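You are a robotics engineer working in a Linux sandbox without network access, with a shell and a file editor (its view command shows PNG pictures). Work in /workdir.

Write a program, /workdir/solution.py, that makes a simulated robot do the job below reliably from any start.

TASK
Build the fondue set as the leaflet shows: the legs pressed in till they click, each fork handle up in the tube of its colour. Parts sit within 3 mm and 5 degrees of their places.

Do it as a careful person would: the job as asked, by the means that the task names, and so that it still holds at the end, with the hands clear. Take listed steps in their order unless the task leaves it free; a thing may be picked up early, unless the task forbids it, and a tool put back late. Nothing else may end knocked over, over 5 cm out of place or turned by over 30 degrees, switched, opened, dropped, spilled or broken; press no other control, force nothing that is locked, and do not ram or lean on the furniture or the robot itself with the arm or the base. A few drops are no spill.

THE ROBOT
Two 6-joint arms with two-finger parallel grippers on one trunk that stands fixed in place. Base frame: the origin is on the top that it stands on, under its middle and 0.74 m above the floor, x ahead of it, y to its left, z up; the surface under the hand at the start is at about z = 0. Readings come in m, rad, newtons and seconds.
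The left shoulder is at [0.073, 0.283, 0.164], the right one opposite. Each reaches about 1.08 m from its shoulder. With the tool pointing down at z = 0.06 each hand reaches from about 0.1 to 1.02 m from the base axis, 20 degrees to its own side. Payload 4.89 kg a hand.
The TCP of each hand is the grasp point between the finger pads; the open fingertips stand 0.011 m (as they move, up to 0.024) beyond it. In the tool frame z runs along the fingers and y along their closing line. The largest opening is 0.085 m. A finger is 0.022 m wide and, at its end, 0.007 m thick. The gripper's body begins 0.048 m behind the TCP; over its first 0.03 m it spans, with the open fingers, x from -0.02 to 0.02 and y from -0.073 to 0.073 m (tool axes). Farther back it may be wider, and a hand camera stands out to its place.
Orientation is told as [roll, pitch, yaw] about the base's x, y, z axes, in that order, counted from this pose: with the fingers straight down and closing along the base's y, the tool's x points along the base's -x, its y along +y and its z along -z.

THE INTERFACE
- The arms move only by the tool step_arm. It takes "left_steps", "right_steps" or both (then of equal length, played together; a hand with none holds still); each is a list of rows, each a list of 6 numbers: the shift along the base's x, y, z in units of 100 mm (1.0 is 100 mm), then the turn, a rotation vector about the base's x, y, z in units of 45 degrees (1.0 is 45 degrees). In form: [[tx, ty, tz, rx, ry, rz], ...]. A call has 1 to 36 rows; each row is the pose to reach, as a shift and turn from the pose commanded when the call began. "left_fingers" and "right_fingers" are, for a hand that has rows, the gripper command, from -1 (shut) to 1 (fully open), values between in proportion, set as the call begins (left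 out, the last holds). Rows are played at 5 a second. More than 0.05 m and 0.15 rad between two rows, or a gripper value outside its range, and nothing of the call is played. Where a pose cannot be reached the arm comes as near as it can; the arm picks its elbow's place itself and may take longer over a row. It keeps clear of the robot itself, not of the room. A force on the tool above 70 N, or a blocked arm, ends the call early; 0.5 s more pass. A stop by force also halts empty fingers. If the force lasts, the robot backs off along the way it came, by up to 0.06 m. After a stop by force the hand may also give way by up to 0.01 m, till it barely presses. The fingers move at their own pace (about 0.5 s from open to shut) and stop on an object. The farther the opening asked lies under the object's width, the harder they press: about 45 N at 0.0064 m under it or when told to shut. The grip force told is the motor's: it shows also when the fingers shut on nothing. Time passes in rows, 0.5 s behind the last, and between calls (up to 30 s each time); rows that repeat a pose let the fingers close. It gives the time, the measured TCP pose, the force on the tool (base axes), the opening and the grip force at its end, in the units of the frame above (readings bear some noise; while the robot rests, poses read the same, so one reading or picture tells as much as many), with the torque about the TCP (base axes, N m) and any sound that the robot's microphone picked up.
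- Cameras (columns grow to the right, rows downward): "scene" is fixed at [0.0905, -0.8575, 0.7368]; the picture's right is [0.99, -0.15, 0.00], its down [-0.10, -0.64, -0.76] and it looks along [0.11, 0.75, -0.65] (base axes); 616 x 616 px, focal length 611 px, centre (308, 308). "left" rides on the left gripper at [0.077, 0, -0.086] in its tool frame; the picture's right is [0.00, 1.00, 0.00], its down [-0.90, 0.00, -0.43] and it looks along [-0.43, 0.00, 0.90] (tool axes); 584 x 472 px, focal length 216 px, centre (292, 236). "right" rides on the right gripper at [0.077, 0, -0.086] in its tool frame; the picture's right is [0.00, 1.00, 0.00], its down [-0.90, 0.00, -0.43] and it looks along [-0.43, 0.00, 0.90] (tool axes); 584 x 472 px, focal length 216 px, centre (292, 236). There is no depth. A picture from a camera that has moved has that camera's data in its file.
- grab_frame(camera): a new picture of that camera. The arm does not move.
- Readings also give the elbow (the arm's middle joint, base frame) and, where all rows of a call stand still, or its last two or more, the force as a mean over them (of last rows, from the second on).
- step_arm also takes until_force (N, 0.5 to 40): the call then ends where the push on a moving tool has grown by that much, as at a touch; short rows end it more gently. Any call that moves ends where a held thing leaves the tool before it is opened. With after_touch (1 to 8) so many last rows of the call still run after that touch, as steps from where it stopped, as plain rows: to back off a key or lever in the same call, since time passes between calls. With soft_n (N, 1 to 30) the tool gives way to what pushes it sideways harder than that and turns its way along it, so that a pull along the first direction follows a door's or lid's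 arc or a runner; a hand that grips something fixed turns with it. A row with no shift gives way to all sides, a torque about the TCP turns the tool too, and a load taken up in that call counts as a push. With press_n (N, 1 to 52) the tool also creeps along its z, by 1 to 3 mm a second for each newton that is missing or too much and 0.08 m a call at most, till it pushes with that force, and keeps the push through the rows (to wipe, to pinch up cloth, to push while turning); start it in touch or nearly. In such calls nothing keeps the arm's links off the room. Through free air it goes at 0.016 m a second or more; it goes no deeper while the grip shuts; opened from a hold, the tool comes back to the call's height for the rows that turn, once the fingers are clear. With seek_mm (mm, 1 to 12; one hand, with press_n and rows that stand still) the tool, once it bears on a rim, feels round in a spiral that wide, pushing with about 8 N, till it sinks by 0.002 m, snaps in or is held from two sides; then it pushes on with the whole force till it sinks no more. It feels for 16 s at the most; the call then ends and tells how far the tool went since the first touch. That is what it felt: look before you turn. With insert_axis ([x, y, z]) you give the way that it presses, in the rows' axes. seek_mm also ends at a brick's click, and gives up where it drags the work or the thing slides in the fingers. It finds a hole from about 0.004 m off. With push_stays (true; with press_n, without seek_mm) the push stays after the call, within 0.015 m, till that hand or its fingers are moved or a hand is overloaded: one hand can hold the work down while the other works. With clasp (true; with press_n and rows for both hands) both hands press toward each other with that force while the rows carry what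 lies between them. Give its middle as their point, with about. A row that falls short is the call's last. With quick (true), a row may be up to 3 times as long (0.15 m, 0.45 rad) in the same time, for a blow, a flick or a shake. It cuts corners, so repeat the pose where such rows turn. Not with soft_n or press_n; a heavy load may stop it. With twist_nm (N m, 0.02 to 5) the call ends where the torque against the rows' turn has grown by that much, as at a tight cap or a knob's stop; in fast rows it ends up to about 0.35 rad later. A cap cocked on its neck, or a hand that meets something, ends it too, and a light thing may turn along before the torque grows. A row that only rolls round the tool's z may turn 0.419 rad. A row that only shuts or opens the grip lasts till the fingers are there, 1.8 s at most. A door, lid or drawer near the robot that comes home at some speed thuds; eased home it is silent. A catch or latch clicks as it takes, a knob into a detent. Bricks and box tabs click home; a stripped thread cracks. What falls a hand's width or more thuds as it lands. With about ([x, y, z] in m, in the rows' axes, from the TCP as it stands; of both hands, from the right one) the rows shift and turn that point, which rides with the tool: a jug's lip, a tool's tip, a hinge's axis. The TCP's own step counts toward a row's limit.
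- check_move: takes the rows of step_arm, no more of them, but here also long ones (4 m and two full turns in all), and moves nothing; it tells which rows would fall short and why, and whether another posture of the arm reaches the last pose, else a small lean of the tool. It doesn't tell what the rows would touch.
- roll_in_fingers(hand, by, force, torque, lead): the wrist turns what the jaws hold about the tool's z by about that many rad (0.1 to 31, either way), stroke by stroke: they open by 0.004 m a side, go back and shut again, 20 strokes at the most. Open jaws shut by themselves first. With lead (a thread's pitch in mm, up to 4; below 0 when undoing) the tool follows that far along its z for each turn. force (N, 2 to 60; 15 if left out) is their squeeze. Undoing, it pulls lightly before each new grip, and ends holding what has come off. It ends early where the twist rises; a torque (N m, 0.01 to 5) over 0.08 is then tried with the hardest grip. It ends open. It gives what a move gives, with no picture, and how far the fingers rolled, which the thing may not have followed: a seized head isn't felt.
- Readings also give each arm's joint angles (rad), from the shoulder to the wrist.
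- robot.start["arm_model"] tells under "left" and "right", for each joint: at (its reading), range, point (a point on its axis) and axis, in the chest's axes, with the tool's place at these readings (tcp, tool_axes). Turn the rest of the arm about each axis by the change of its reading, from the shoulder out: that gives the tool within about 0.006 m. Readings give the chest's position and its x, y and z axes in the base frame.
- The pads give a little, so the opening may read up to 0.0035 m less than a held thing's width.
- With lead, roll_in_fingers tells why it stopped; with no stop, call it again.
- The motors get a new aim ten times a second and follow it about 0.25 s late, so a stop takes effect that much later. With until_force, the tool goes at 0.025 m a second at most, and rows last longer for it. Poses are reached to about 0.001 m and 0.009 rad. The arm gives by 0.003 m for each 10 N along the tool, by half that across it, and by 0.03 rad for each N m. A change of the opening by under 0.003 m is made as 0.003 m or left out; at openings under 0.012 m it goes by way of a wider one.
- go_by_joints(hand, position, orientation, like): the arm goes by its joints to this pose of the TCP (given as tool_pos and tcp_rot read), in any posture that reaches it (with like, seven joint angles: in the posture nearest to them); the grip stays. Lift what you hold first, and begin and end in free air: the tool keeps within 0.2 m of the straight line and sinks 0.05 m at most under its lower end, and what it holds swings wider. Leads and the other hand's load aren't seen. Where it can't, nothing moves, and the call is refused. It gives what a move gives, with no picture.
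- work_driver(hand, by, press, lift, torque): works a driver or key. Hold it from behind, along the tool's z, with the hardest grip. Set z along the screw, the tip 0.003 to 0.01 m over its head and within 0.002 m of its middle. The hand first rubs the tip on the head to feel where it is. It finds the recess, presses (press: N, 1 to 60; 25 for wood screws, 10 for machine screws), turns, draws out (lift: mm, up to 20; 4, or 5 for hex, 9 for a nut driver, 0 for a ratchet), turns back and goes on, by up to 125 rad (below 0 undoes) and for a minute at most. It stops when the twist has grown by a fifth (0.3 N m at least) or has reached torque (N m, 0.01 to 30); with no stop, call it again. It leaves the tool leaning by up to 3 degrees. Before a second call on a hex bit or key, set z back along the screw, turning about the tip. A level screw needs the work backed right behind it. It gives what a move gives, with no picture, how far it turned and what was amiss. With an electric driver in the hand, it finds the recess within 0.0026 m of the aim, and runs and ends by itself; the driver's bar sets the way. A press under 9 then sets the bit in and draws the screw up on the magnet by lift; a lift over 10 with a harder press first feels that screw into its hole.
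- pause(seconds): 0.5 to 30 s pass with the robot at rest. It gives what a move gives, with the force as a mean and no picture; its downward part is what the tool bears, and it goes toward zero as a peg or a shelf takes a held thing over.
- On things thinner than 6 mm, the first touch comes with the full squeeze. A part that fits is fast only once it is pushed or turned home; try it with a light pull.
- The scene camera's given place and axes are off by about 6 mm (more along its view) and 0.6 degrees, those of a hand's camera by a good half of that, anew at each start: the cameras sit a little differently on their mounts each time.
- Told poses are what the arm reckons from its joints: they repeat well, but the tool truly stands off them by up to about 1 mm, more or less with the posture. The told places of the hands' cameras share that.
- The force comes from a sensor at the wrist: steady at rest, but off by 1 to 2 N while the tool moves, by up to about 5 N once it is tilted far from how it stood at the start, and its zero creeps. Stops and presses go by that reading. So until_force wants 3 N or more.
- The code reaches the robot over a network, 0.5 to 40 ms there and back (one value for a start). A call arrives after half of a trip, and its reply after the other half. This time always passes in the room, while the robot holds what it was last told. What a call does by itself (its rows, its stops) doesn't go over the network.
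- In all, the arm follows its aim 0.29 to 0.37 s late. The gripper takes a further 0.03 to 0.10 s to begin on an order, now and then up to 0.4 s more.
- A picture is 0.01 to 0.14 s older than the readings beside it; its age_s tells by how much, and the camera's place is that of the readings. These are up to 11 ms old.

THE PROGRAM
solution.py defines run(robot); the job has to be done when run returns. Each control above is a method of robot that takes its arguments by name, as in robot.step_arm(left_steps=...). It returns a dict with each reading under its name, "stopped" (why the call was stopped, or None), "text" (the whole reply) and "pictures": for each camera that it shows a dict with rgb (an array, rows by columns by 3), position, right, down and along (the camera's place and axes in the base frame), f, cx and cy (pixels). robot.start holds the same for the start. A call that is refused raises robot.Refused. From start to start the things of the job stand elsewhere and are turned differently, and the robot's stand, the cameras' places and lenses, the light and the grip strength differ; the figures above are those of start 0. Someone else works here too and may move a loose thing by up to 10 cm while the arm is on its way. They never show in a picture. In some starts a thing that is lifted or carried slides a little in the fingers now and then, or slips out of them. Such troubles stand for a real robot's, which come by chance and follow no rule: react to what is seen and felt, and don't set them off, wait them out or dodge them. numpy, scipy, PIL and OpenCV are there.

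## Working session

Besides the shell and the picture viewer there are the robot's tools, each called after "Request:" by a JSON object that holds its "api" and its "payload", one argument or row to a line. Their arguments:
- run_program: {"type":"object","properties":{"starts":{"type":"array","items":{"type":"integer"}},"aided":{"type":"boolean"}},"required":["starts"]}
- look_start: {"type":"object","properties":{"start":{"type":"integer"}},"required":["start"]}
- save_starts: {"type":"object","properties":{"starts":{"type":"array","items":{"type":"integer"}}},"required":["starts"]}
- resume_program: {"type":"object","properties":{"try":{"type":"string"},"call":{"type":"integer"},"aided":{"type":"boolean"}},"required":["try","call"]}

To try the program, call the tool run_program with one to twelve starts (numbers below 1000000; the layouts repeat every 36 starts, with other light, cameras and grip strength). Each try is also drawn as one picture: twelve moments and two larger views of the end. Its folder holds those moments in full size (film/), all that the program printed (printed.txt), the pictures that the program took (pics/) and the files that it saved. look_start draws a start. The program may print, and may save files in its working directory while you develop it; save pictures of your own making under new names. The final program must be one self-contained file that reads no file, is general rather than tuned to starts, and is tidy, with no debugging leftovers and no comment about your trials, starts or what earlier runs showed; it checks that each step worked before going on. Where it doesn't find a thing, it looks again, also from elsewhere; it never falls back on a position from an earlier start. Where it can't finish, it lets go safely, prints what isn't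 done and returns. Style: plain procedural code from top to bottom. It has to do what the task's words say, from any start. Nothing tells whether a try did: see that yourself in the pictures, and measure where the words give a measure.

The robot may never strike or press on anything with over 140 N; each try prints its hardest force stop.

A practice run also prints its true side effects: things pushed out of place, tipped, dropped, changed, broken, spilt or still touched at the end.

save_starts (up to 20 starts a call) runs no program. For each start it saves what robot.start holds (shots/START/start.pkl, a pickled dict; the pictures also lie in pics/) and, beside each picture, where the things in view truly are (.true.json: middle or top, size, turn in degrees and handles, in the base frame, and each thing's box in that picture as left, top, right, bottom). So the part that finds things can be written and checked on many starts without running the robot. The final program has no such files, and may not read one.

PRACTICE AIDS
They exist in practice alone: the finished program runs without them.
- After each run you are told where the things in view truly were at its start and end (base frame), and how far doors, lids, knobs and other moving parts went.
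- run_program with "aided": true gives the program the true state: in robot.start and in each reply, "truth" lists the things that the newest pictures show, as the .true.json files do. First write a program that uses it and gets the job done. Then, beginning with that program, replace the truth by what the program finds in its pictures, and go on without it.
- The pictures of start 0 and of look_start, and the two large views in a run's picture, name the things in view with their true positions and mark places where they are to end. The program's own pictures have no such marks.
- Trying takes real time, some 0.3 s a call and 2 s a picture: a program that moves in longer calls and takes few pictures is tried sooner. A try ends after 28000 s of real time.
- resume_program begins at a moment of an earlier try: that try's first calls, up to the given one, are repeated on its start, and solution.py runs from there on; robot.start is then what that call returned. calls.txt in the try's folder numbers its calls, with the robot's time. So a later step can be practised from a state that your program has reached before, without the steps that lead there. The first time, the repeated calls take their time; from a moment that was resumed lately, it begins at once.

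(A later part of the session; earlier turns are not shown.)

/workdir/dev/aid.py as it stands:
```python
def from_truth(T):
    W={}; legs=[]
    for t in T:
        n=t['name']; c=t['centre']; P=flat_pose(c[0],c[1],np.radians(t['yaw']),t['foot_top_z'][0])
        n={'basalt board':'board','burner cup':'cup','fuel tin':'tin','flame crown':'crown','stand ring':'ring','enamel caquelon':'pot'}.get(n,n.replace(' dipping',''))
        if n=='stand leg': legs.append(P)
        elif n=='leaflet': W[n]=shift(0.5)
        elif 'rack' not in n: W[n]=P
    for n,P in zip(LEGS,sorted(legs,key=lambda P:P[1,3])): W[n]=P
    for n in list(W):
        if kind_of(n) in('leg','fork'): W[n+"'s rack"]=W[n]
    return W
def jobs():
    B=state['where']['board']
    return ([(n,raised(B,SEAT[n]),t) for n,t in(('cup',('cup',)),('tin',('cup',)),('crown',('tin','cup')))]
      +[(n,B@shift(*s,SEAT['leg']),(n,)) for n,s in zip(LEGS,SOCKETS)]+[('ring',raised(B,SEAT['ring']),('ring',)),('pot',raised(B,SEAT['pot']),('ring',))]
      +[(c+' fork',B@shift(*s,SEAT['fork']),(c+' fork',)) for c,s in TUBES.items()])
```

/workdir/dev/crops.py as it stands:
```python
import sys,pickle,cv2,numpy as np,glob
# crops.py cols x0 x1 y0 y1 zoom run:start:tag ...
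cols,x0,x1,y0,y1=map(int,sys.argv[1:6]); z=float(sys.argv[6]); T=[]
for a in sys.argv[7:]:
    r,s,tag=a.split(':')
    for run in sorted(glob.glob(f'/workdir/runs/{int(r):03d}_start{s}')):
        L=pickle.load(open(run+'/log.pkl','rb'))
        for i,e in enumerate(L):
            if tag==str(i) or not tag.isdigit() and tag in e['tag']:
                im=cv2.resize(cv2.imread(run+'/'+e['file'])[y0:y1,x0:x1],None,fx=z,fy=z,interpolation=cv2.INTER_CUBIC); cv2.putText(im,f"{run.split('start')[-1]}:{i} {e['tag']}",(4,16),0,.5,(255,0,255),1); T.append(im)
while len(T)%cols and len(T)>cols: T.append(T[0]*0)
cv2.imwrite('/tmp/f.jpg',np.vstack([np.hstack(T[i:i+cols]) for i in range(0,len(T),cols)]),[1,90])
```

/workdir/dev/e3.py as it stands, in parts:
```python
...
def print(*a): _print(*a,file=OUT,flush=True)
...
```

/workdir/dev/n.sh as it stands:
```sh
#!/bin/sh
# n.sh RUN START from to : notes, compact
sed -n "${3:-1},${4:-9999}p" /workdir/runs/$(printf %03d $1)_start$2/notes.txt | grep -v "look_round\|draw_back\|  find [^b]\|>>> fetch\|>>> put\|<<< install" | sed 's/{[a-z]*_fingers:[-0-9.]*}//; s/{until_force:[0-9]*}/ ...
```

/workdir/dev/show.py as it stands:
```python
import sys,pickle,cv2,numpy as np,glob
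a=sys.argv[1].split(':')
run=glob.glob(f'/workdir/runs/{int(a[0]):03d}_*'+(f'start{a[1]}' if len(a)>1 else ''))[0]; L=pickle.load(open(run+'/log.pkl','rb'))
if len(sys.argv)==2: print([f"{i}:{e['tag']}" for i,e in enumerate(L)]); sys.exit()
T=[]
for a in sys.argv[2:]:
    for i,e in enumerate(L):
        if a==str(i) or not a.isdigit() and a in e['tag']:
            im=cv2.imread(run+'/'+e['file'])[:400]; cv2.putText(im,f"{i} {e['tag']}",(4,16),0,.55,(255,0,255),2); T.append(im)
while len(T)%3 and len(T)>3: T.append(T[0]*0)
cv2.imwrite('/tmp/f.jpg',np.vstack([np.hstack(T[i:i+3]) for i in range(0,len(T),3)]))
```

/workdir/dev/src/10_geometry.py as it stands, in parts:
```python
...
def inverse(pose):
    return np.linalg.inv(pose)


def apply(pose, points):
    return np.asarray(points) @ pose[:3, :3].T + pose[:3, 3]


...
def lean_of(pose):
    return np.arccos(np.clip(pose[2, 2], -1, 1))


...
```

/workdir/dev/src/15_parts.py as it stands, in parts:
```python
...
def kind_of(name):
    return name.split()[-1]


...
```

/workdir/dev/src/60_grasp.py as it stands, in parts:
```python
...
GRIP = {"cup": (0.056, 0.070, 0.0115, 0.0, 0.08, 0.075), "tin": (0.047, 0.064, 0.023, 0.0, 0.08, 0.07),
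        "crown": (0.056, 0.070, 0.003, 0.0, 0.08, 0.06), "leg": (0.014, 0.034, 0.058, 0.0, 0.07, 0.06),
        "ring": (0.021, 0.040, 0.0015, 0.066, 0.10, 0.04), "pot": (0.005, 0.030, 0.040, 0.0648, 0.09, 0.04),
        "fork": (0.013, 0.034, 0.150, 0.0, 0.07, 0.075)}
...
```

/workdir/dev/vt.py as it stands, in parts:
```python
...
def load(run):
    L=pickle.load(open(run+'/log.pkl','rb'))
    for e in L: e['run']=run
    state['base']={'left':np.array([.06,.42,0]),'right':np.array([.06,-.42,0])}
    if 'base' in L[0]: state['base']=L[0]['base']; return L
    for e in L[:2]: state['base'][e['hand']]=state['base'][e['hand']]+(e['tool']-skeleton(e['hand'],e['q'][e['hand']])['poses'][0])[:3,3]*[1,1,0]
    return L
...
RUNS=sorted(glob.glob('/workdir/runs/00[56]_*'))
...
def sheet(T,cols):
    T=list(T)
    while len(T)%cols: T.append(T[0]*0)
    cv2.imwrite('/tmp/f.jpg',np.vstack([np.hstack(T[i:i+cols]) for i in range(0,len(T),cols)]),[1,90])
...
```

View /workdir/start0/pics/000_scene.png

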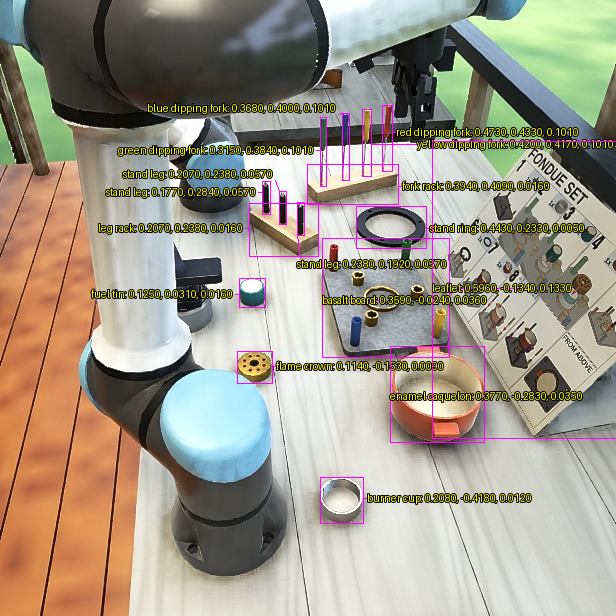

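```bash
cd /workdir; sh dev/n.sh 9 36 349 420; sh dev/n.sh 9 36 464 585
```

```text
>>> install [green fork left <0.0 0.0 174.2 y-150.0 l180.0>]
locate green fork v66 score 0.72 <315.3 384.7 8.0 y-0.0 l0.5> ERR -0.3 0.2 -0.5
#235 fetch:1103 l t=476.0 p=[0.3151 0.3843 0.2426] F=[0.9 -1.0 0.0] g=0.0339  
#236 fetch:1104 l t=479.7 p=[0.3154 0.3845 0.182] F=[0.8 -0.3 0.1] g=0.0339  
locate green fork v67 score 0.59 <315.5 385.1 8.0 y-0.0 l0.6> ERR -0.3 0.5 -0.5
#238 fetch:1110 l t=481.6 p=[0.3154 0.3845 0.1821] F=[1.1 -0.4 0.8] g=0.0129  
locate green fork v68 score 0.58 <315.2 384.9 8.1 y-0.0 l0.5> ERR -0.4 0.3 -0.4
#240 fetch:1118 l t=482.9 p=[0.3163 0.3851 0.1824] F=[0.5 -0.5 -0.4] g=0.0129  
#241 fetch:1119 l t=486.2 p=[0.3159 0.3859 0.2119] F=[0.8 0.0 -0.9] g=0.0129  
#242 fetch:1126 l t=487.5 p=[0.3159 0.3857 0.2519] F=[0.2 -0.1 -1.5] g=0.0129  
<<< fetch  -> <-0.0 1.0 174.0 y-149.8 l179.4>  
#243 carry:1135 l t=490.6 p=[0.4346 0.0805 0.2648] F=[0.4 -0.6 -1.0] g=0.0129  
held_pose green fork v69 score 0.41 -> 0.52 SLID [7.451 -4.559 -5.266] <440.4 76.2 85.5 y-60.2 l2.9> ERR 3.6 -2.2 -5.1 tilt 1
board v69 True score 0.33 share 0.27 ERR -0.0 -0.8 -0.3 yaw -0.5
#245 put:1162 l t=492.1 p=[0.4334 0.0789 0.2556] F=[0.5 -0.2 -0.5] g=0.0129  
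held_pose green fork v70 score 0.44 -> 0.44  <432.6 79.3 76.2 y-60.7 l0.3> ERR 3.2 -1.5 -5.3 tilt 3
board v70 True score 0.27 share 0.25 ERR 0.2 -0.7 -0.3 yaw -0.9
#247 put:1162 l t=493.3 p=[0.4344 0.0787 0.2556] F=[0.4 -0.8 -1.1] g=0.0129  
#248 lower:1142 l t=495.6 p=[0.4349 0.0786 0.2451] F=[0.8 -0.4 0.4] g=0.0129  ['stopped in row 8']
#249 lower:1144 l t=512.9 p=[0.4362 0.0782 0.2441] F=[-0.2 0.5 7.6] g=0.0129 {press_n:8 seek_mm:4} ['the left tool went since the first touch: [0.0012 -0.0003 -0.0006]']
#250 lower:1145 l t=513.8 p=[0.4363 0.0781 0.2441] F=[0.9 0.2 3.4] g=0.0129  
#251 lower:1146 l t=514.9 p=[0.436 0.0778 0.2441] F=[0.7 0.2 0.4] g=0.0129  ['stopped in row 3']
lower [green fork left <434.5 78.3 195.4 y149.3 l176.6>] -> False  
#252 rise:1076 l t=516.2 p=[0.4358 0.0777 0.2708] F=[0.9 -0.9 -1.2] g=0.0129  
#253 carry:1135 l t=517.3 p=[0.4347 0.078 0.2708] F=[0.0 -0.4 -0.7] g=0.0129  
held_pose green fork v71 score 0.46 -> 0.46  <432.2 78.6 91.4 y-60.8 l0.3> ERR 3.6 -1.3 -6.1 tilt 4
board v71 True score 0.33 share 0.26 ERR 0.0 -0.7 -0.3 yaw -1.0
#255 put:1162 l t=519.2 p=[0.4342 0.0782 0.2554] F=[0.6 0.3 -0.2] g=0.0129  
held_pose green fork v72 score 0.49 -> 0.49  <433.9 78.3 76.0 y-60.8 l0.5> ERR 3.2 -1.3 -6.5 tilt 3
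board v72 True score 0.30 share 0.26 ERR -0.3 -0.7 -0.3 yaw -1.2
#257 put:1162 l t=520.5 p=[0.4342 0.0781 0.2555] F=[0.0 -0.3 -0.1] g=0.0129  
#258 lower:1142 l t=522.7 p=[0.4343 0.0779 0.2442] F=[-0.8 0.1 0.9] g=0.0129  ['stopped in row 8']
#259 lower:1144 l t=540.0 p=[0.436 0.0775 0.2437] F=[0.3 0.1 7.7] g=0.0129 {press_n:8 seek_mm:4} ['the left tool went since the first touch: [0.0017 -0.0004 -0.0006]']
#260 lower:1145 l t=540.9 p=[0.4351 0.0775 0.2436] F=[0.7 -0.3 1.7] g=0.0129  
#261 lower:1146 l t=542.0 p=[0.4352 0.0775 0.2436] F=[0.9 -0.7 -0.1] g=0.0129  ['stopped in row 3']
lower [green fork left <434.5 77.9 195.4 y149.1 l176.6>] -> False  
#262 rise:1076 l t=543.4 p=[0.4349 0.0776 0.271] F=[-0.1 -0.4 -0.9] g=0.0129  
#263 carry:1135 l t=544.5 p=[0.4349 0.0775 0.2708] F=[-0.3 -0.5 -0.9] g=0.0129  
held_pose green fork v73 score 0.54 -> 0.54  <433.9 78.2 91.4 y-61.3 l0.2> ERR 3.6 -1.7 -6.1 tilt 4
board v73 True score 0.30 share 0.26 ERR -0.3 -0.9 -0.3 yaw -1.2
#265 put:1162 l t=546.4 p=[0.4346 0.0783 0.2547] F=[-0.2 -0.3 -0.3] g=0.0129  
held_pose green fork v74 score 0.46 -> 0.46  <432.7 78.5 75.3 y-61.0 l0.2> ERR 3.8 -2.2 -6.2 tilt 4
board v74 True score 0.26 share 0.25 ERR -0.4 -0.9 -0.3 yaw -1.2
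#267 put:1162 l t=547.6 p=[0.4342 0.0778 0.2554] F=[0.5 -0.4 -0.3] g=0.0129  
#268 lower:1142 l t=550.0 p=[0.4344 0.0777 0.2439] F=[0.3 -0.3 -0.3] g=0.0129  ['stopped in row 9']
#269 lower:1144 l t=567.5 p=[0.4359 0.077 0.2432] F=[-0.2 0.5 7.4] g=0.0129 {press_n:8 seek_mm:4} ['the left tool went since the first touch: [0.0012 -0.0006 -0.0006]']
#270 lower:1145 l t=568.4 p=[0.4361 0.0768 0.2432] F=[-0.3 0.3 5.7] g=0.0129  
#271 lower:1146 l t=569.7 p=[0.4363 0.0766 0.2432] F=[-0.2 0.7 0.6] g=0.0129  ['stopped in row 4']
lower [green fork left <434.4 77.7 195.4 y149.0 l176.6>] -> False  
#272 rise:1076 l t=571.0 p=[0.4353 0.0771 0.2702] F=[-0.2 -0.2 -1.3] g=0.0129  
#273 carry:1135 l t=573.9 p=[0.3161 0.3856 0.2628] F=[1.1 -0.8 -0.7] g=0.0129  
#274 lower:1142 l t=579.9 p=[0.3166 0.3857 0.2051] F=[0.4 -1.4 1.1] g=0.0129  ['stopped in row 27: the force on the tool changed']
#275 lower:1144 l t=597.2 p=[0.3172 0.3868 0.2046] F=[0.0 -1.2 7.8] g=0.0129 {press_n:8 seek_mm:4} ['the left tool went since the first touch: [0.0004 0.001 -0.0006]']
#276 lower:1145 l t=598.1 p=[0.3169 0.3866 0.2046] F=[-0.1 -0.7 3.2] g=0.0129  
#277 lower:1146 l t=599.4 p=[0.3171 0.3867 0.2046] F=[1.4 0.2 0.8] g=0.0129  ['stopped in row 3']
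lower [green fork left <316.7 385.7 187.4 y-149.8 l176.6>] -> False  
#278 let_go:1080 l t=601.1 p=[0.3171 0.3867 0.2046] F=[0.6 -0.1 0.3] g=0.0345  
#279 rise:1076 l t=602.8 p=[0.3172 0.3866 0.274] F=[0.5 -0.7 -1.3] g=0.0345  
<<< put  -> False  (1.1s)
>>> survey []
find board [0.2363 <360.0 -25.2 0.0 y-89.3 l0.0>]
>>> install [yellow fork left <0.0 0.0 174.2 y-165.0 l180.0>]
locate yellow fork v99 score 0.79 <420.4 416.7 8.0 y-0.0 l0.3> ERR 0.1 -0.5 -0.5
#332 fetch:1103 l t=756.1 p=[0.4201 0.4159 0.2422] F=[0.0 0.1 -0.9] g=0.0345  
#333 fetch:1104 l t=759.9 p=[0.4201 0.4164 0.1824] F=[0.8 -0.1 -0.3] g=0.0345  
locate yellow fork v100 score 0.63 <421.6 416.8 8.0 y-0.0 l1.0> ERR 0.1 -0.6 -0.5
#335 fetch:1110 l t=761.8 p=[0.4201 0.4164 0.1825] F=[0.7 -0.6 -0.1] g=0.0129  
locate yellow fork v101 score 0.36 <425.7 418.5 8.2 y-0.1 l3.3> ERR 0.8 -0.3 -0.4
#337 fetch:1118 l t=763.9 p=[0.4287 0.4197 0.1838] F=[-1.9 -0.4 1.2] g=0.0129  
#338 fetch:1119 l t=767.2 p=[0.4293 0.4201 0.2127] F=[0.9 0.3 -1.2] g=0.0129  ['heard: thud']
#339 fetch:1126 l t=768.5 p=[0.4286 0.4197 0.2517] F=[0.6 0.1 -1.8] g=0.0129  
<<< fetch  -> <-5.5 0.6 174.3 y-164.9 l176.9>  
#340 carry:1135 l t=772.6 p=[0.4369 -0.1307 0.2645] F=[-0.1 -0.4 -0.9] g=0.0129  
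held_pose yellow fork v102 score 0.40 -> 0.49 SLID [-1.724 0.506 2.326] <430.9 -129.7 92.5 y-30.1 l0.6> ERR -1.1 0.2 2.0 tilt 3
board v102 True score 0.35 share 0.26 ERR 1.5 0.3 -0.3 yaw -0.3
#342 put:1162 l t=774.5 p=[0.4365 -0.13 0.248] F=[-0.3 -0.5 -0.6] g=0.0129  
held_pose yellow fork v103 score 0.50 -> 0.50  <432.5 -129.5 75.9 y-30.2 l0.1> ERR -0.6 0.7 2.4 tilt 2
board v103 True score 0.33 share 0.26 ERR 1.5 0.1 -0.3 yaw -0.3
#344 put:1162 l t=775.8 p=[0.4365 -0.13 0.2481] F=[-0.2 -0.2 -0.3] g=0.0129  
#345 lower:1142 l t=782.9 p=[0.4364 -0.1297 0.1905] F=[0.1 -1.0 0.0] g=0.0129  ['stopped in row 33: the force on the tool changed']
lower [yellow fork left <436.1 -130.1 188.1 y164.8 l177.4>] -> True  
<<< put  -> True  
#346 let_go:1080 l t=784.6 p=[0.4364 -0.1297 0.1904] F=[0.1 -0.8 -0.5] g=0.0345  
#347 rise:1076 l t=786.3 p=[0.4366 -0.13 0.2606] F=[0.2 0.4 -0.3] g=0.0345  
>>> check_place [yellow fork left]
board v104 True score 0.31 share 0.24 ERR 1.2 0.5 -0.3 yaw -0.1
locate yellow fork v104 score 0.53 <441.8 -127.4 16.0 y-90.3 l0.6> ERR 5.8 0.5 -0.5 tilt 3
<<< check_place  -> False  
#349 do_stage:1258 l t=791.6 p=[0.438 0.4834 0.3593] F=[0.7 -0.6 -0.9] g=0.0345  
#350 do_stage:1258 r t=795.1 p=[0.4394 -0.3038 0.2795] F=[0.2 0.6 -0.5] g=0.0852  
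#351 do_stage:1258 r t=798.6 p=[0.4395 -0.127 0.2598] F=[0.1 0.4 -0.3] g=0.0852  
>>> install [yellow fork right <0.0 0.0 174.2 y-75.0 l180.0>]
locate yellow fork v105 score 0.57 <444.9 -127.2 16.0 y-90.3 l1.3> ERR 7.9 0.7 -0.5 tilt 3
#353 fetch:1103 r t=800.4 p=[0.4446 -0.1278 0.25] F=[0.2 0.3 0.0] g=0.0339  
#354 fetch:1104 r t=803.9 p=[0.4451 -0.1275 0.1904] F=[0.5 0.8 0.2] g=0.0339  
locate yellow fork v106 score 0.60 <446.2 -124.0 16.3 y-90.2 l2.2> ERR 8.0 2.1 -0.3 tilt 3
#356 fetch:1110 r t=805.9 p=[0.445 -0.1271 0.1905] F=[0.0 0.9 2.8] g=0.0129  
locate yellow fork v107 score 0.43 <449.0 -125.1 16.6 y-90.2 l3.0> ERR 8.6 2.0 -0.1 tilt 3
#358 fetch:1118 r t=808.0 p=[0.45 -0.1249 0.1904] F=[-8.6 -3.3 1.9] g=0.0129  
#359 fetch:1119 r t=809.1 p=[0.451 -0.1243 0.1919] F=[-2.7 -1.7 3.1] g=0.0129  ['stopped in row 3: the force on the tool changed']
#360 fetch:1121 r t=810.1 p=[0.451 -0.1244 0.1918] F=[0.4 -0.1 -0.4] g=0.0129  ['stopped in row 1: the force on the tool changed']
#361 let_go:1080 r t=811.8 p=[0.4508 -0.1244 0.1917] F=[0.6 0.6 -0.4] g=0.0345  
#362 rise:1076 r t=813.5 p=[0.4507 -0.1243 0.2616] F=[0.1 0.3 -0.3] g=0.0345  
<<< fetch  -> None  
#363 do_stage:1258 r t=815.4 p=[0.4418 -0.1275 0.2603] F=[0.5 0.0 0.1] g=0.0849  
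>>> install [yellow fork right <0.0 0.0 174.2 y-75.0 l180.0>]
locate yellow fork v108 score 0.54 <440.0 -129.3 16.1 y-90.2 l2.2> ERR 3.1 0.5 -0.4 tilt 3
#365 fetch:1103 r t=816.5 p=[0.4402 -0.1287 0.2507] F=[0.2 0.5 0.0] g=0.0336  
#366 fetch:1104 r t=820.2 p=[0.441 -0.1291 0.1898] F=[-0.1 0.3 0.0] g=0.0336  
locate yellow fork v109 score 0.64 <454.0 -123.4 16.4 y-90.2 l3.1> ERR 9.2 3.2 -0.2 tilt 3
#368 let_go:1080 r t=821.9 p=[0.441 -0.1291 0.1899] F=[0.0 0.5 -0.1] g=0.0336  
#369 rise:1076 r t=823.6 p=[0.4405 -0.1292 0.2606] F=[0.3 0.7 -0.5] g=0.0336  
<<< fetch  -> None  
>>> survey []
find board [0.2609 <362.8 -25.4 0.0 y-88.1 l0.0>]
find blue fork [0.639 <372.0 416.0 8.0 y0.0 l0.0>]
find_things [[v110 v111 v112 v113 v114 v115]] -> []  (8.1s)
<<< survey  -> []  (9.0s)
#384 do_stage:1258 l t=865.2 p=[0.5919 0.5922 0.2521] F=[-0.2 0.0 -0.1] g=0.0852  
>>> install [green fork left <0.0 0.0 174.2 y-150.0 l180.0>]
locate green fork v116 None
<<< fetch  -> None  
>>> survey []
find board [0.261 <362.5 -25.7 0.0 y-88.1 l0.0>]
find blue fork [0.6432 <368.0 416.0 8.0 y0.0 l0.0>]
find_things [[v117 v118 v119 v120 v121 v122]] -> []  (8.3s)
<<< survey  -> []  (9.2s)
#400 do_stage:1258 l t=904.8 p=[0.5873 0.5966 0.2526] F=[0.4 -0.4 -0.5] g=0.0852  
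>>> install [green fork left <0.0 0.0 174.2 y-150.0 l180.0>]
locate green fork v123 None
<<< fetch  -> None  
>>> survey []
find board [0.2631 <362.4 -25.8 0.0 y-88.3 l0.0>]
find blue fork [0.6364 <372.0 416.0 8.0 y0.0 l0.0>]
find_things [[v124 v125 v126 v127 v128 v129]] -> []  (5.8s)
<<< survey  -> []  (6.6s)
#416 do_stage:1258 l t=941.7 p=[0.5879 0.5963 0.2522] F=[0.0 0.3 0.1] g=0.0852  
>>> install [green fork left <0.0 0.0 174.2 y-150.0 l180.0>]
```

```bash
cd /workdir; python3 dev/show.py 9:36 | cut -c1-3500
```

```text
['0:look_round:1005 ', '1:look_round:1005 ', '2:look_round:1005 ', '3:look_round:1005 ', '4:look_round:1005 ', '5:look_round:1005 ', '6:look_round:1005 ', '7:look_round:1005 ', '8:look_round:1005 ', '9:look_round:1005 ', '10:look_round:1005 ', '11:look_round:1005 ', '12:fetch:1095 cup', '13:fetch:1105 cup', '14:fetch:1111 cup', '15:look_round:1005 cup', '16:look_round:1005 cup', '17:look_round:1005 cup', '18:look_round:1005 cup', '19:look_round:1005 cup', '20:look_round:1005 cup', '21:fetch:1095 cup', '22:fetch:1105 cup', '23:fetch:1111 cup', '24:put:1158 cup', '25:put:1158 cup', '26:check_place:1204 cup', '27:fetch:1095 tin', '28:fetch:1105 tin', '29:fetch:1111 tin', '30:put:1158 tin', '31:put:1158 tin', '32:check_place:1204 tin', '33:fetch:1095 crown', '34:fetch:1105 crown', '35:fetch:1111 crown', '36:put:1158 crown', '37:put:1158 crown', '38:check_place:1204 crown', '39:fetch:1095 first leg', '40:fetch:1105 first leg', '41:fetch:1111 first leg', '42:put:1158 first leg', '43:put:1158 first leg', '44:fetch:1095 second leg', '45:fetch:1105 second leg', '46:fetch:1111 second leg', '47:put:1158 second leg', '48:put:1158 second leg', '49:fetch:1095 third leg', '50:fetch:1105 third leg', '51:fetch:1111 third leg', '52:put:1158 third leg', '53:put:1158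 third leg', '54:fetch:1095 ring', '55:fetch:1105 ring', '56:fetch:1111 ring', '57:put:1158 ring', '58:put:1158 ring', '59:check_place:1204 ring', '60:fetch:1095 pot', '61:fetch:1105 pot', '62:fetch:1111 pot', '63:put:1158 pot', '64:put:1158 pot', '65:check_place:1204 pot', '66:fetch:1095 green fork', '67:fetch:1105 green fork', '68:fetch:1111 green fork', '69:put:1158 green fork', '70:put:1158 green fork', '71:put:1158 green fork', '72:put:1158 green fork', '73:put:1158 green fork', '74:put:1158 green fork', '75:look_round:1005 green fork', '76:look_round:1005 green fork', '77:look_round:1005 green fork', '78:look_round:1005 green fork', '79:look_round:1005 green fork', '80:look_round:1005 green fork', '81:look_round:1005 green fork', '82:look_round:1005 green fork', '83:look_round:1005 green fork', '84:look_round:1005 green fork', '85:look_round:1005 green fork', '86:look_round:1005 green fork', '87:look_round:1005 green fork', '88:look_round:1005 green fork', '89:look_round:1005 green fork', '90:look_round:1005 green fork', '91:look_round:1005 green fork', '92:look_round:1005 green fork', '93:look_round:1005 green fork', '94:look_round:1005 green fork', '95:look_round:1005 green fork', '96:look_round:1005 green fork', '97:look_round:1005 green fork', '98:look_round:1005 green fork', '99:fetch:1095 yellow fork', '100:fetch:1105 yellow fork', '101:fetch:1111 yellow fork', '102:put:1158 yellow fork', '103:put:1158 yellow fork', '104:check_place:1204 yellow fork', '105:fetch:1095 yellow fork', '106:fetch:1105 yellow fork', '107:fetch:1111 yellow fork', '108:fetch:1095 yellow fork', '109:fetch:1105 yellow fork', '110:look_round:1005 yellow fork', '111:look_round:1005 yellow fork', '112:look_round:1005 yellow fork', '113:look_round:1005 yellow fork', '114:look_round:1005 yellow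 fork', '115:look_round:1005 yellow fork', '116:fetch:1095 green fork', '117:look_round:1005 green fork', '118:look_round:1005 green fork', '119:look_round:1005 green fork', '120:look_round:1005 green fork', '121:look_round:1005 green fork', '122:look_round:1005 green fork', '123:fetch:1095 green fork', '124:look_round:1005 green fork', '125:look_round:1005 green fork', '126:look_round:1005 green fork', '127:look_round:1005 
```

```bash
cd /workdir; python3 dev/crops.py 3 200 390 150 400 2.6 9:36:66 9:36:67 9:36:68 9:36:69 9:36:70 9:36:104
```

```text
(no output)
```

View /tmp/f.jpg

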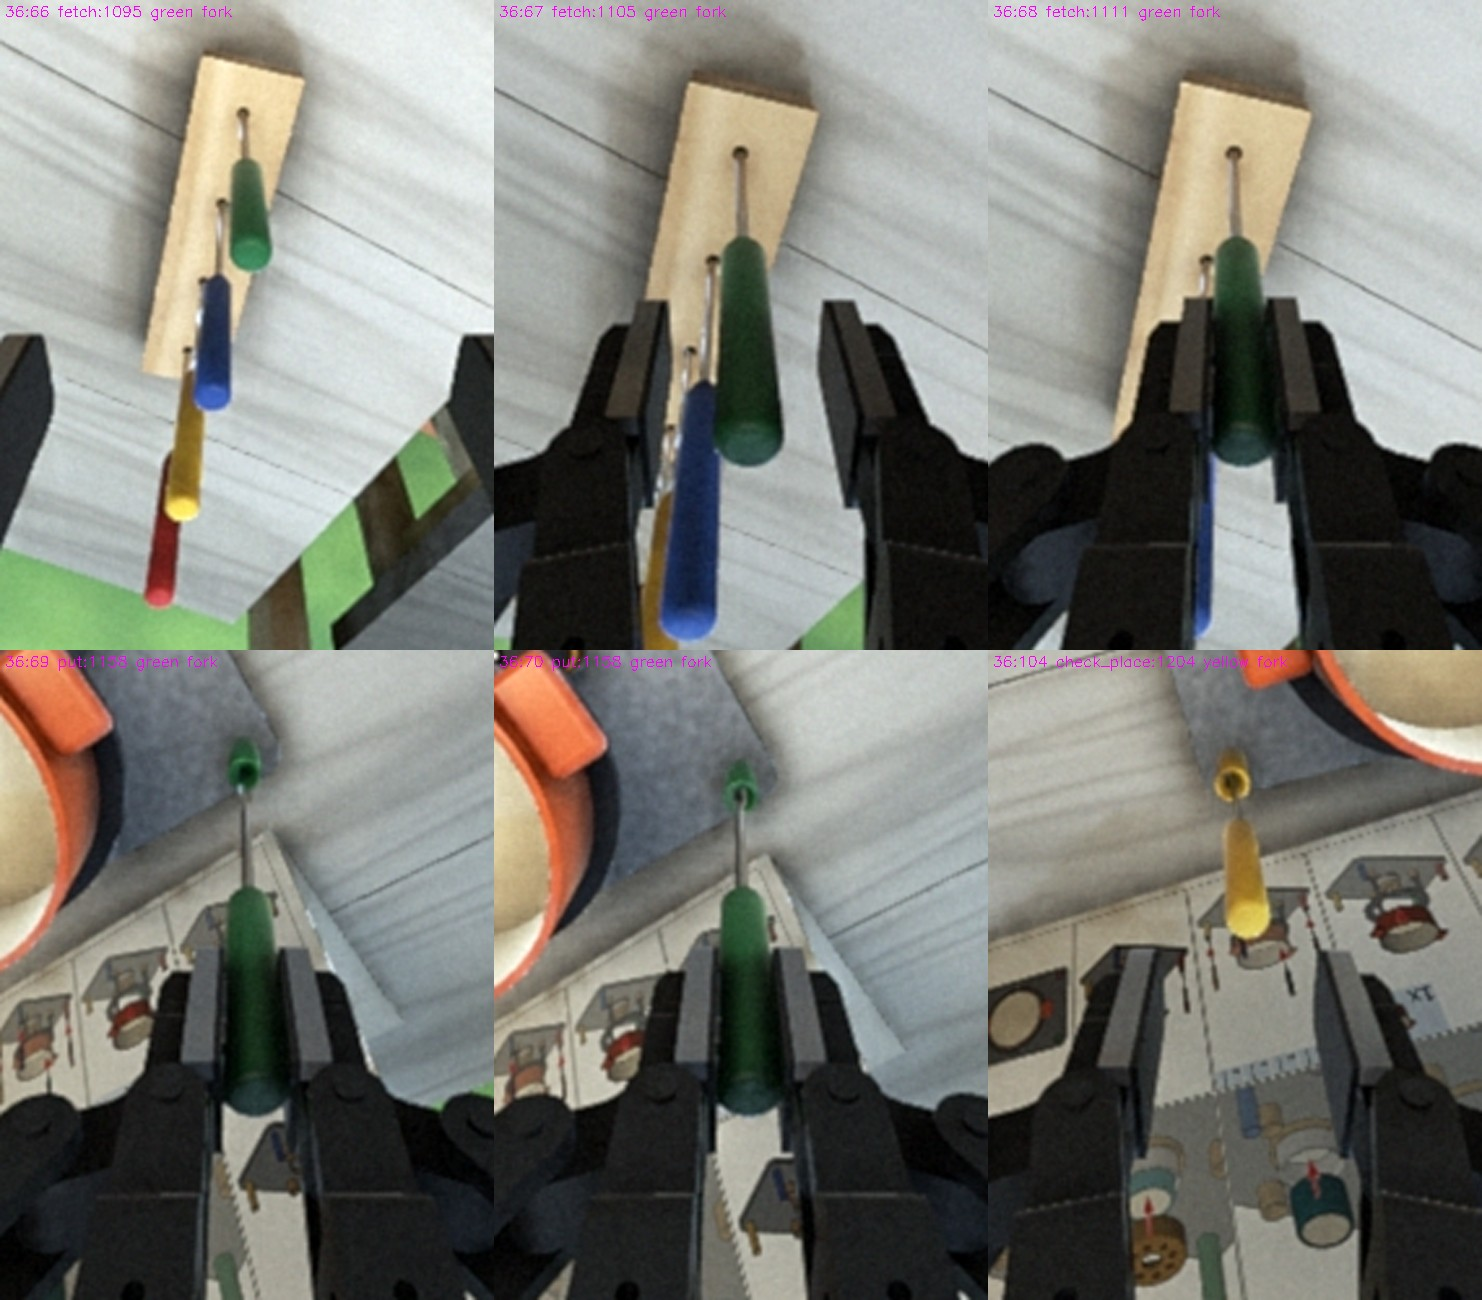

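```bash
cd /workdir; cat > /tmp/t9.py <<'E'
exec(open('/workdir/dev/vt.py').read())
for r in ['runs/006_start4','runs/009_start40']+[x for x in RUNS if not x.endswith('start4')]:
    L=load(r); prev=None; out=[]
    for i,e in enumerate(L):
        if e['gap']>0.06 : prev=None; continue
        T=[t for t in e['truth'] if not any(w in t['name'] for w in('rack','board','leaflet'))]
        if not T: continue
        Ti=inverse(e['tool']); word=e['tag'].split()[-1]; word={'pot':'caquelon'}.get(word,word)
        T=[t for t in T if t['name'].endswith(word)]
        if not T: continue
        t=min(T,key=lambda t:np.linalg.norm(t['centre']-e['tool'][:3,3]))
        c=apply(Ti,t['centre'])*1000
        if abs(e['gap']-GRIP[kind_of(e['tag'])][0])<0.004:
            if prev and prev[0]==word and np.linalg.norm(c-prev[1])>0.9: print(r[-8:],i,prev[2],'->',e['tag'],prev[1],'d',c-prev[1],'tilt',prev[3],t['tilt'],'tooltilt',round(180-np.degrees(lean_of(e['tool'])),1))
            prev=(word,c,e['tag'],t['tilt'])
        else: prev=None
print(L[5]['truth'][0])
E
OPENBLAS_NUM_THREADS=1 python3 /tmp/t9.py; grep -n "left the tool" runs/*/notes.txt runs/*/printed.txt | cut -c1-200
```

```text
6_start4 14 lifted cup -> over cup [ 0.17  0.97 20.1 ] d [ 0.15 -0.27  2.9 ] tilt 0 1 tooltilt 0.3
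6_start4 29 lifted first leg -> over first leg [ 0.55  0.58 33.6 ] d [0.68 0.56 0.8 ] tilt 0 0 tooltilt 0.3
6_start4 50 lifted pot -> over pot [ -0.54 -62.89  32.16] d [ 0.57  0.57 -0.74] tilt 3 2 tooltilt 0.6
6_start4 60 lifted green fork -> over green fork [ 0.08 -0.3  82.8 ] d [0.44 0.98 0.8 ] tilt 0 0 tooltilt 0.0
6_start4 70 lifted yellow fork -> over yellow fork [ 0.42  0.72 82.1 ] d [-0.56  0.83 -0.01] tilt 1 1 tooltilt 0.6
_start40 48 put:1158 tin -> put:1158 tin [ 1.14  0.25 28.19] d [-0.62 -0.13  0.71] tilt 0 0 tooltilt 0.3
_start16 32 lifted first leg -> over first leg [-0.47  0.13 33.  ] d [ 0.89 -0.11  0.3 ] tilt 0 0 tooltilt 0.2
_start16 62 lifted green fork -> over green fork [ 0.88  0.22 82.  ] d [-0.28  0.29  1.1 ] tilt 0 0 tooltilt 0.3
_start16 72 lifted yellow fork -> over yellow fork [ 0.44 -0.47 82.3 ] d [-0.58  1.07  1.4 ] tilt 0 0 tooltilt 0.2
6_start0 14 lifted cup -> over cup [ 5.08  0.83 21.  ] d [-2.74 -0.27  1.6 ] tilt 0 0 tooltilt 12.0
6_start0 19 lifted tin -> over tin [-0.08  0.68 29.3 ] d [-0.54  0.54 -0.5 ] tilt 0 0 tooltilt 0.2
6_start0 34 lifted second leg -> over second leg [-0.51 -0.06 33.4 ] d [ 0.16  0.88 -0.7 ] tilt 0 0 tooltilt 0.2
6_start0 60 lifted green fork -> over green fork [ 1.24  0.08 81.7 ] d [-0.32  1.38 -0.4 ] tilt 0 0 tooltilt 0.2
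6_start0 65 lifted blue fork -> over blue fork [ 0.89  0.17 82.7 ] d [-0.67  0.64 -0.2 ] tilt 0 0 tooltilt 0.3
6_start0 70 lifted yellow fork -> over yellow fork [ 0.02 -0.09 81.6 ] d [ 0.47  1.41 -0.8 ] tilt 0 0 tooltilt 0.1
6_start1 24 lifted crown -> over crown [-0.06 -0.5  14.5 ] d [ 0.33  0.69 -0.6 ] tilt 0 0 tooltilt 0.2
6_start1 45 lifted ring -> over ring [  0.08 -65.25  20.2 ] d [ 0.01 -0.99 -0.63] tilt 0 0 tooltilt 0.6
6_start1 50 lifted pot -> over pot [ 10.14 -62.99  27.32] d [-0.85  0.32  0.43] tilt 1 1 tooltilt 24.2
6_start1 55 lifted red fork -> over red fork [-11.25   0.    80.36] d [-1.41 -1.    0.43] tilt 10 12 tooltilt 0.5
_start13 14 lifted cup -> over cup [ 0.57  0.29 19.9 ] d [-1.31 -0.28 -0.6 ] tilt 0 0 tooltilt 0.2
_start13 24 lifted crown -> over crown [ 2.69 -0.91 16.3 ] d [0.92 0.42 0.11] tilt 0 0 tooltilt 11.7
_start13 34 lifted second leg -> over second leg [ 0.48 -0.53 34.3 ] d [-0.59  0.2  -0.9 ] tilt 1 0 tooltilt 0.2
_start13 40 lifted third leg -> over third leg [-1.35 -0.38 33.9 ] d [ 0.57 -0.34  0.7 ] tilt 0 0 tooltilt 0.3
_start13 50 lifted pot -> over pot [  0.58 -62.9   31.92] d [-0.92  0.05 -0.28] tilt 3 2 tooltilt 0.7
_start13 60 lifted green fork -> over green fork [-16.7   -0.98  78.95] d [ 0.25 -0.13  0.87] tilt 0 0 tooltilt 12.0
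_start13 70 lifted yellow fork -> over yellow fork [ 0.04 -0.88 82.1 ] d [-0.37  0.45 -1.  ] tilt 0 0 tooltilt 0.1
6_start2 14 lifted cup -> over cup [ 0.07  0.85 19.6 ] d [-0.88 -0.63 -0.61] tilt 1 0 tooltilt 0.2
6_start2 19 lifted tin -> over tin [ 0.73 -0.13 28.7 ] d [ 0.38  0.66 -0.8 ] tilt 0 0 tooltilt 0.2
6_start2 34 lifted third leg -> over third leg [-6.92  0.08 31.86] d [-0.37  0.57 -0.79] tilt 0 0 tooltilt 12.0
6_start2 39 lifted ring -> over ring [-0.28 65.14 19.27] d [0.01 0.69 0.63] tilt 0 0 tooltilt 0.3
6_start2 44 lifted pot -> over pot [ 0.86 63.8  32.15] d [ 0.34 -1.46  1.14] tilt 3 2 tooltilt 0.9
6_start9 24 lifted crown -> over crown [-2.3   1.04 15.26] d [-0.18 -0.6   0.67] tilt 0 0 tooltilt 12.1
6_start9 34 lifted second leg -> over second leg [-0.06  1.28 34.3 ] d [-0.03 -1.16  0.1 ] tilt 0 0 tooltilt 0.2
6_start9 50 lifted pot -> over pot [ 2.03 63.34 31.04] d [-0.26 -0.45  1.12] tilt 3 2 tooltilt 0.6
6_start9 55 lifted red fork -> over red fork [-0.47  0.39 81.1 ] d [-0.71 -0.33  0.5 ] tilt 0 0 tooltilt 0.3
6_start9 65 lifted blue fork -> over blue fork [ 1.1   0.36 81.4 ] d [-0.71 -0.1   0.7 ] tilt 0 0 tooltilt 0.3
{'name': 'basalt board', 'centre': [0.213, -0.117, 0.036], 'size': [0.25, 0.185, 0.071], 'yaw': 167.0, 'tilt': 0, 'foot_top_z': [0.0, 0.071]}
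runs/006_start4/notes.txt:22:lift    l t=97.1 p=[0.1297, 0.0266, 0.0936] F=[0.7, -0.5, 0.1] g=0.0/25.0 ['stopped in row 4 (left hand): the held thing left the tool; the commanded pose is now the measu
runs/009_start36/notes.txt:51:   #41 fetch:1126 l t=100.1 p=[0.2087, -0.4167, 0.092] F=[-0.1, -0.1, -1.1] g=0.0  ['stopped in row 5 (left hand): the held thing left the tool; the commanded pose is now
runs/009_start36/notes.txt:280:   #191 rise:1076 r t=398.2 p=[0.326, -0.0822, 0.1378] F=[0.0, 0.6, -0.6] g=0.0  ['stopped in row 1 (right hand): the held thing left the tool; the commanded pose is now
```

```bash
cd /workdir; cat > /tmp/t10.py <<'E'
exec(open('/workdir/dev/vt.py').read())
T=[]
for r in RUNS:
    L=load(r)
    for i,e in enumerate(L):
        if kind_of(e['tag'])=='fork' and e['tag'].split()[0] in('lifted','over') and abs(e['gap']-.013)<.003:
            im=cv2.imread(r+'/'+e['file'])[170:270,270:314]; im=cv2.resize(im,None,fx=3.3,fy=3.3,interpolation=cv2.INTER_CUBIC)
            cv2.putText(im,f"{r.split('start')[-1]}:{i}",(2,12),0,.45,(255,0,255),1); T.append(im)
print(len(T)); sheet(T[:48],12)
E
OPENBLAS_NUM_THREADS=1 python3 /tmp/t10.py
```

```text
48
```

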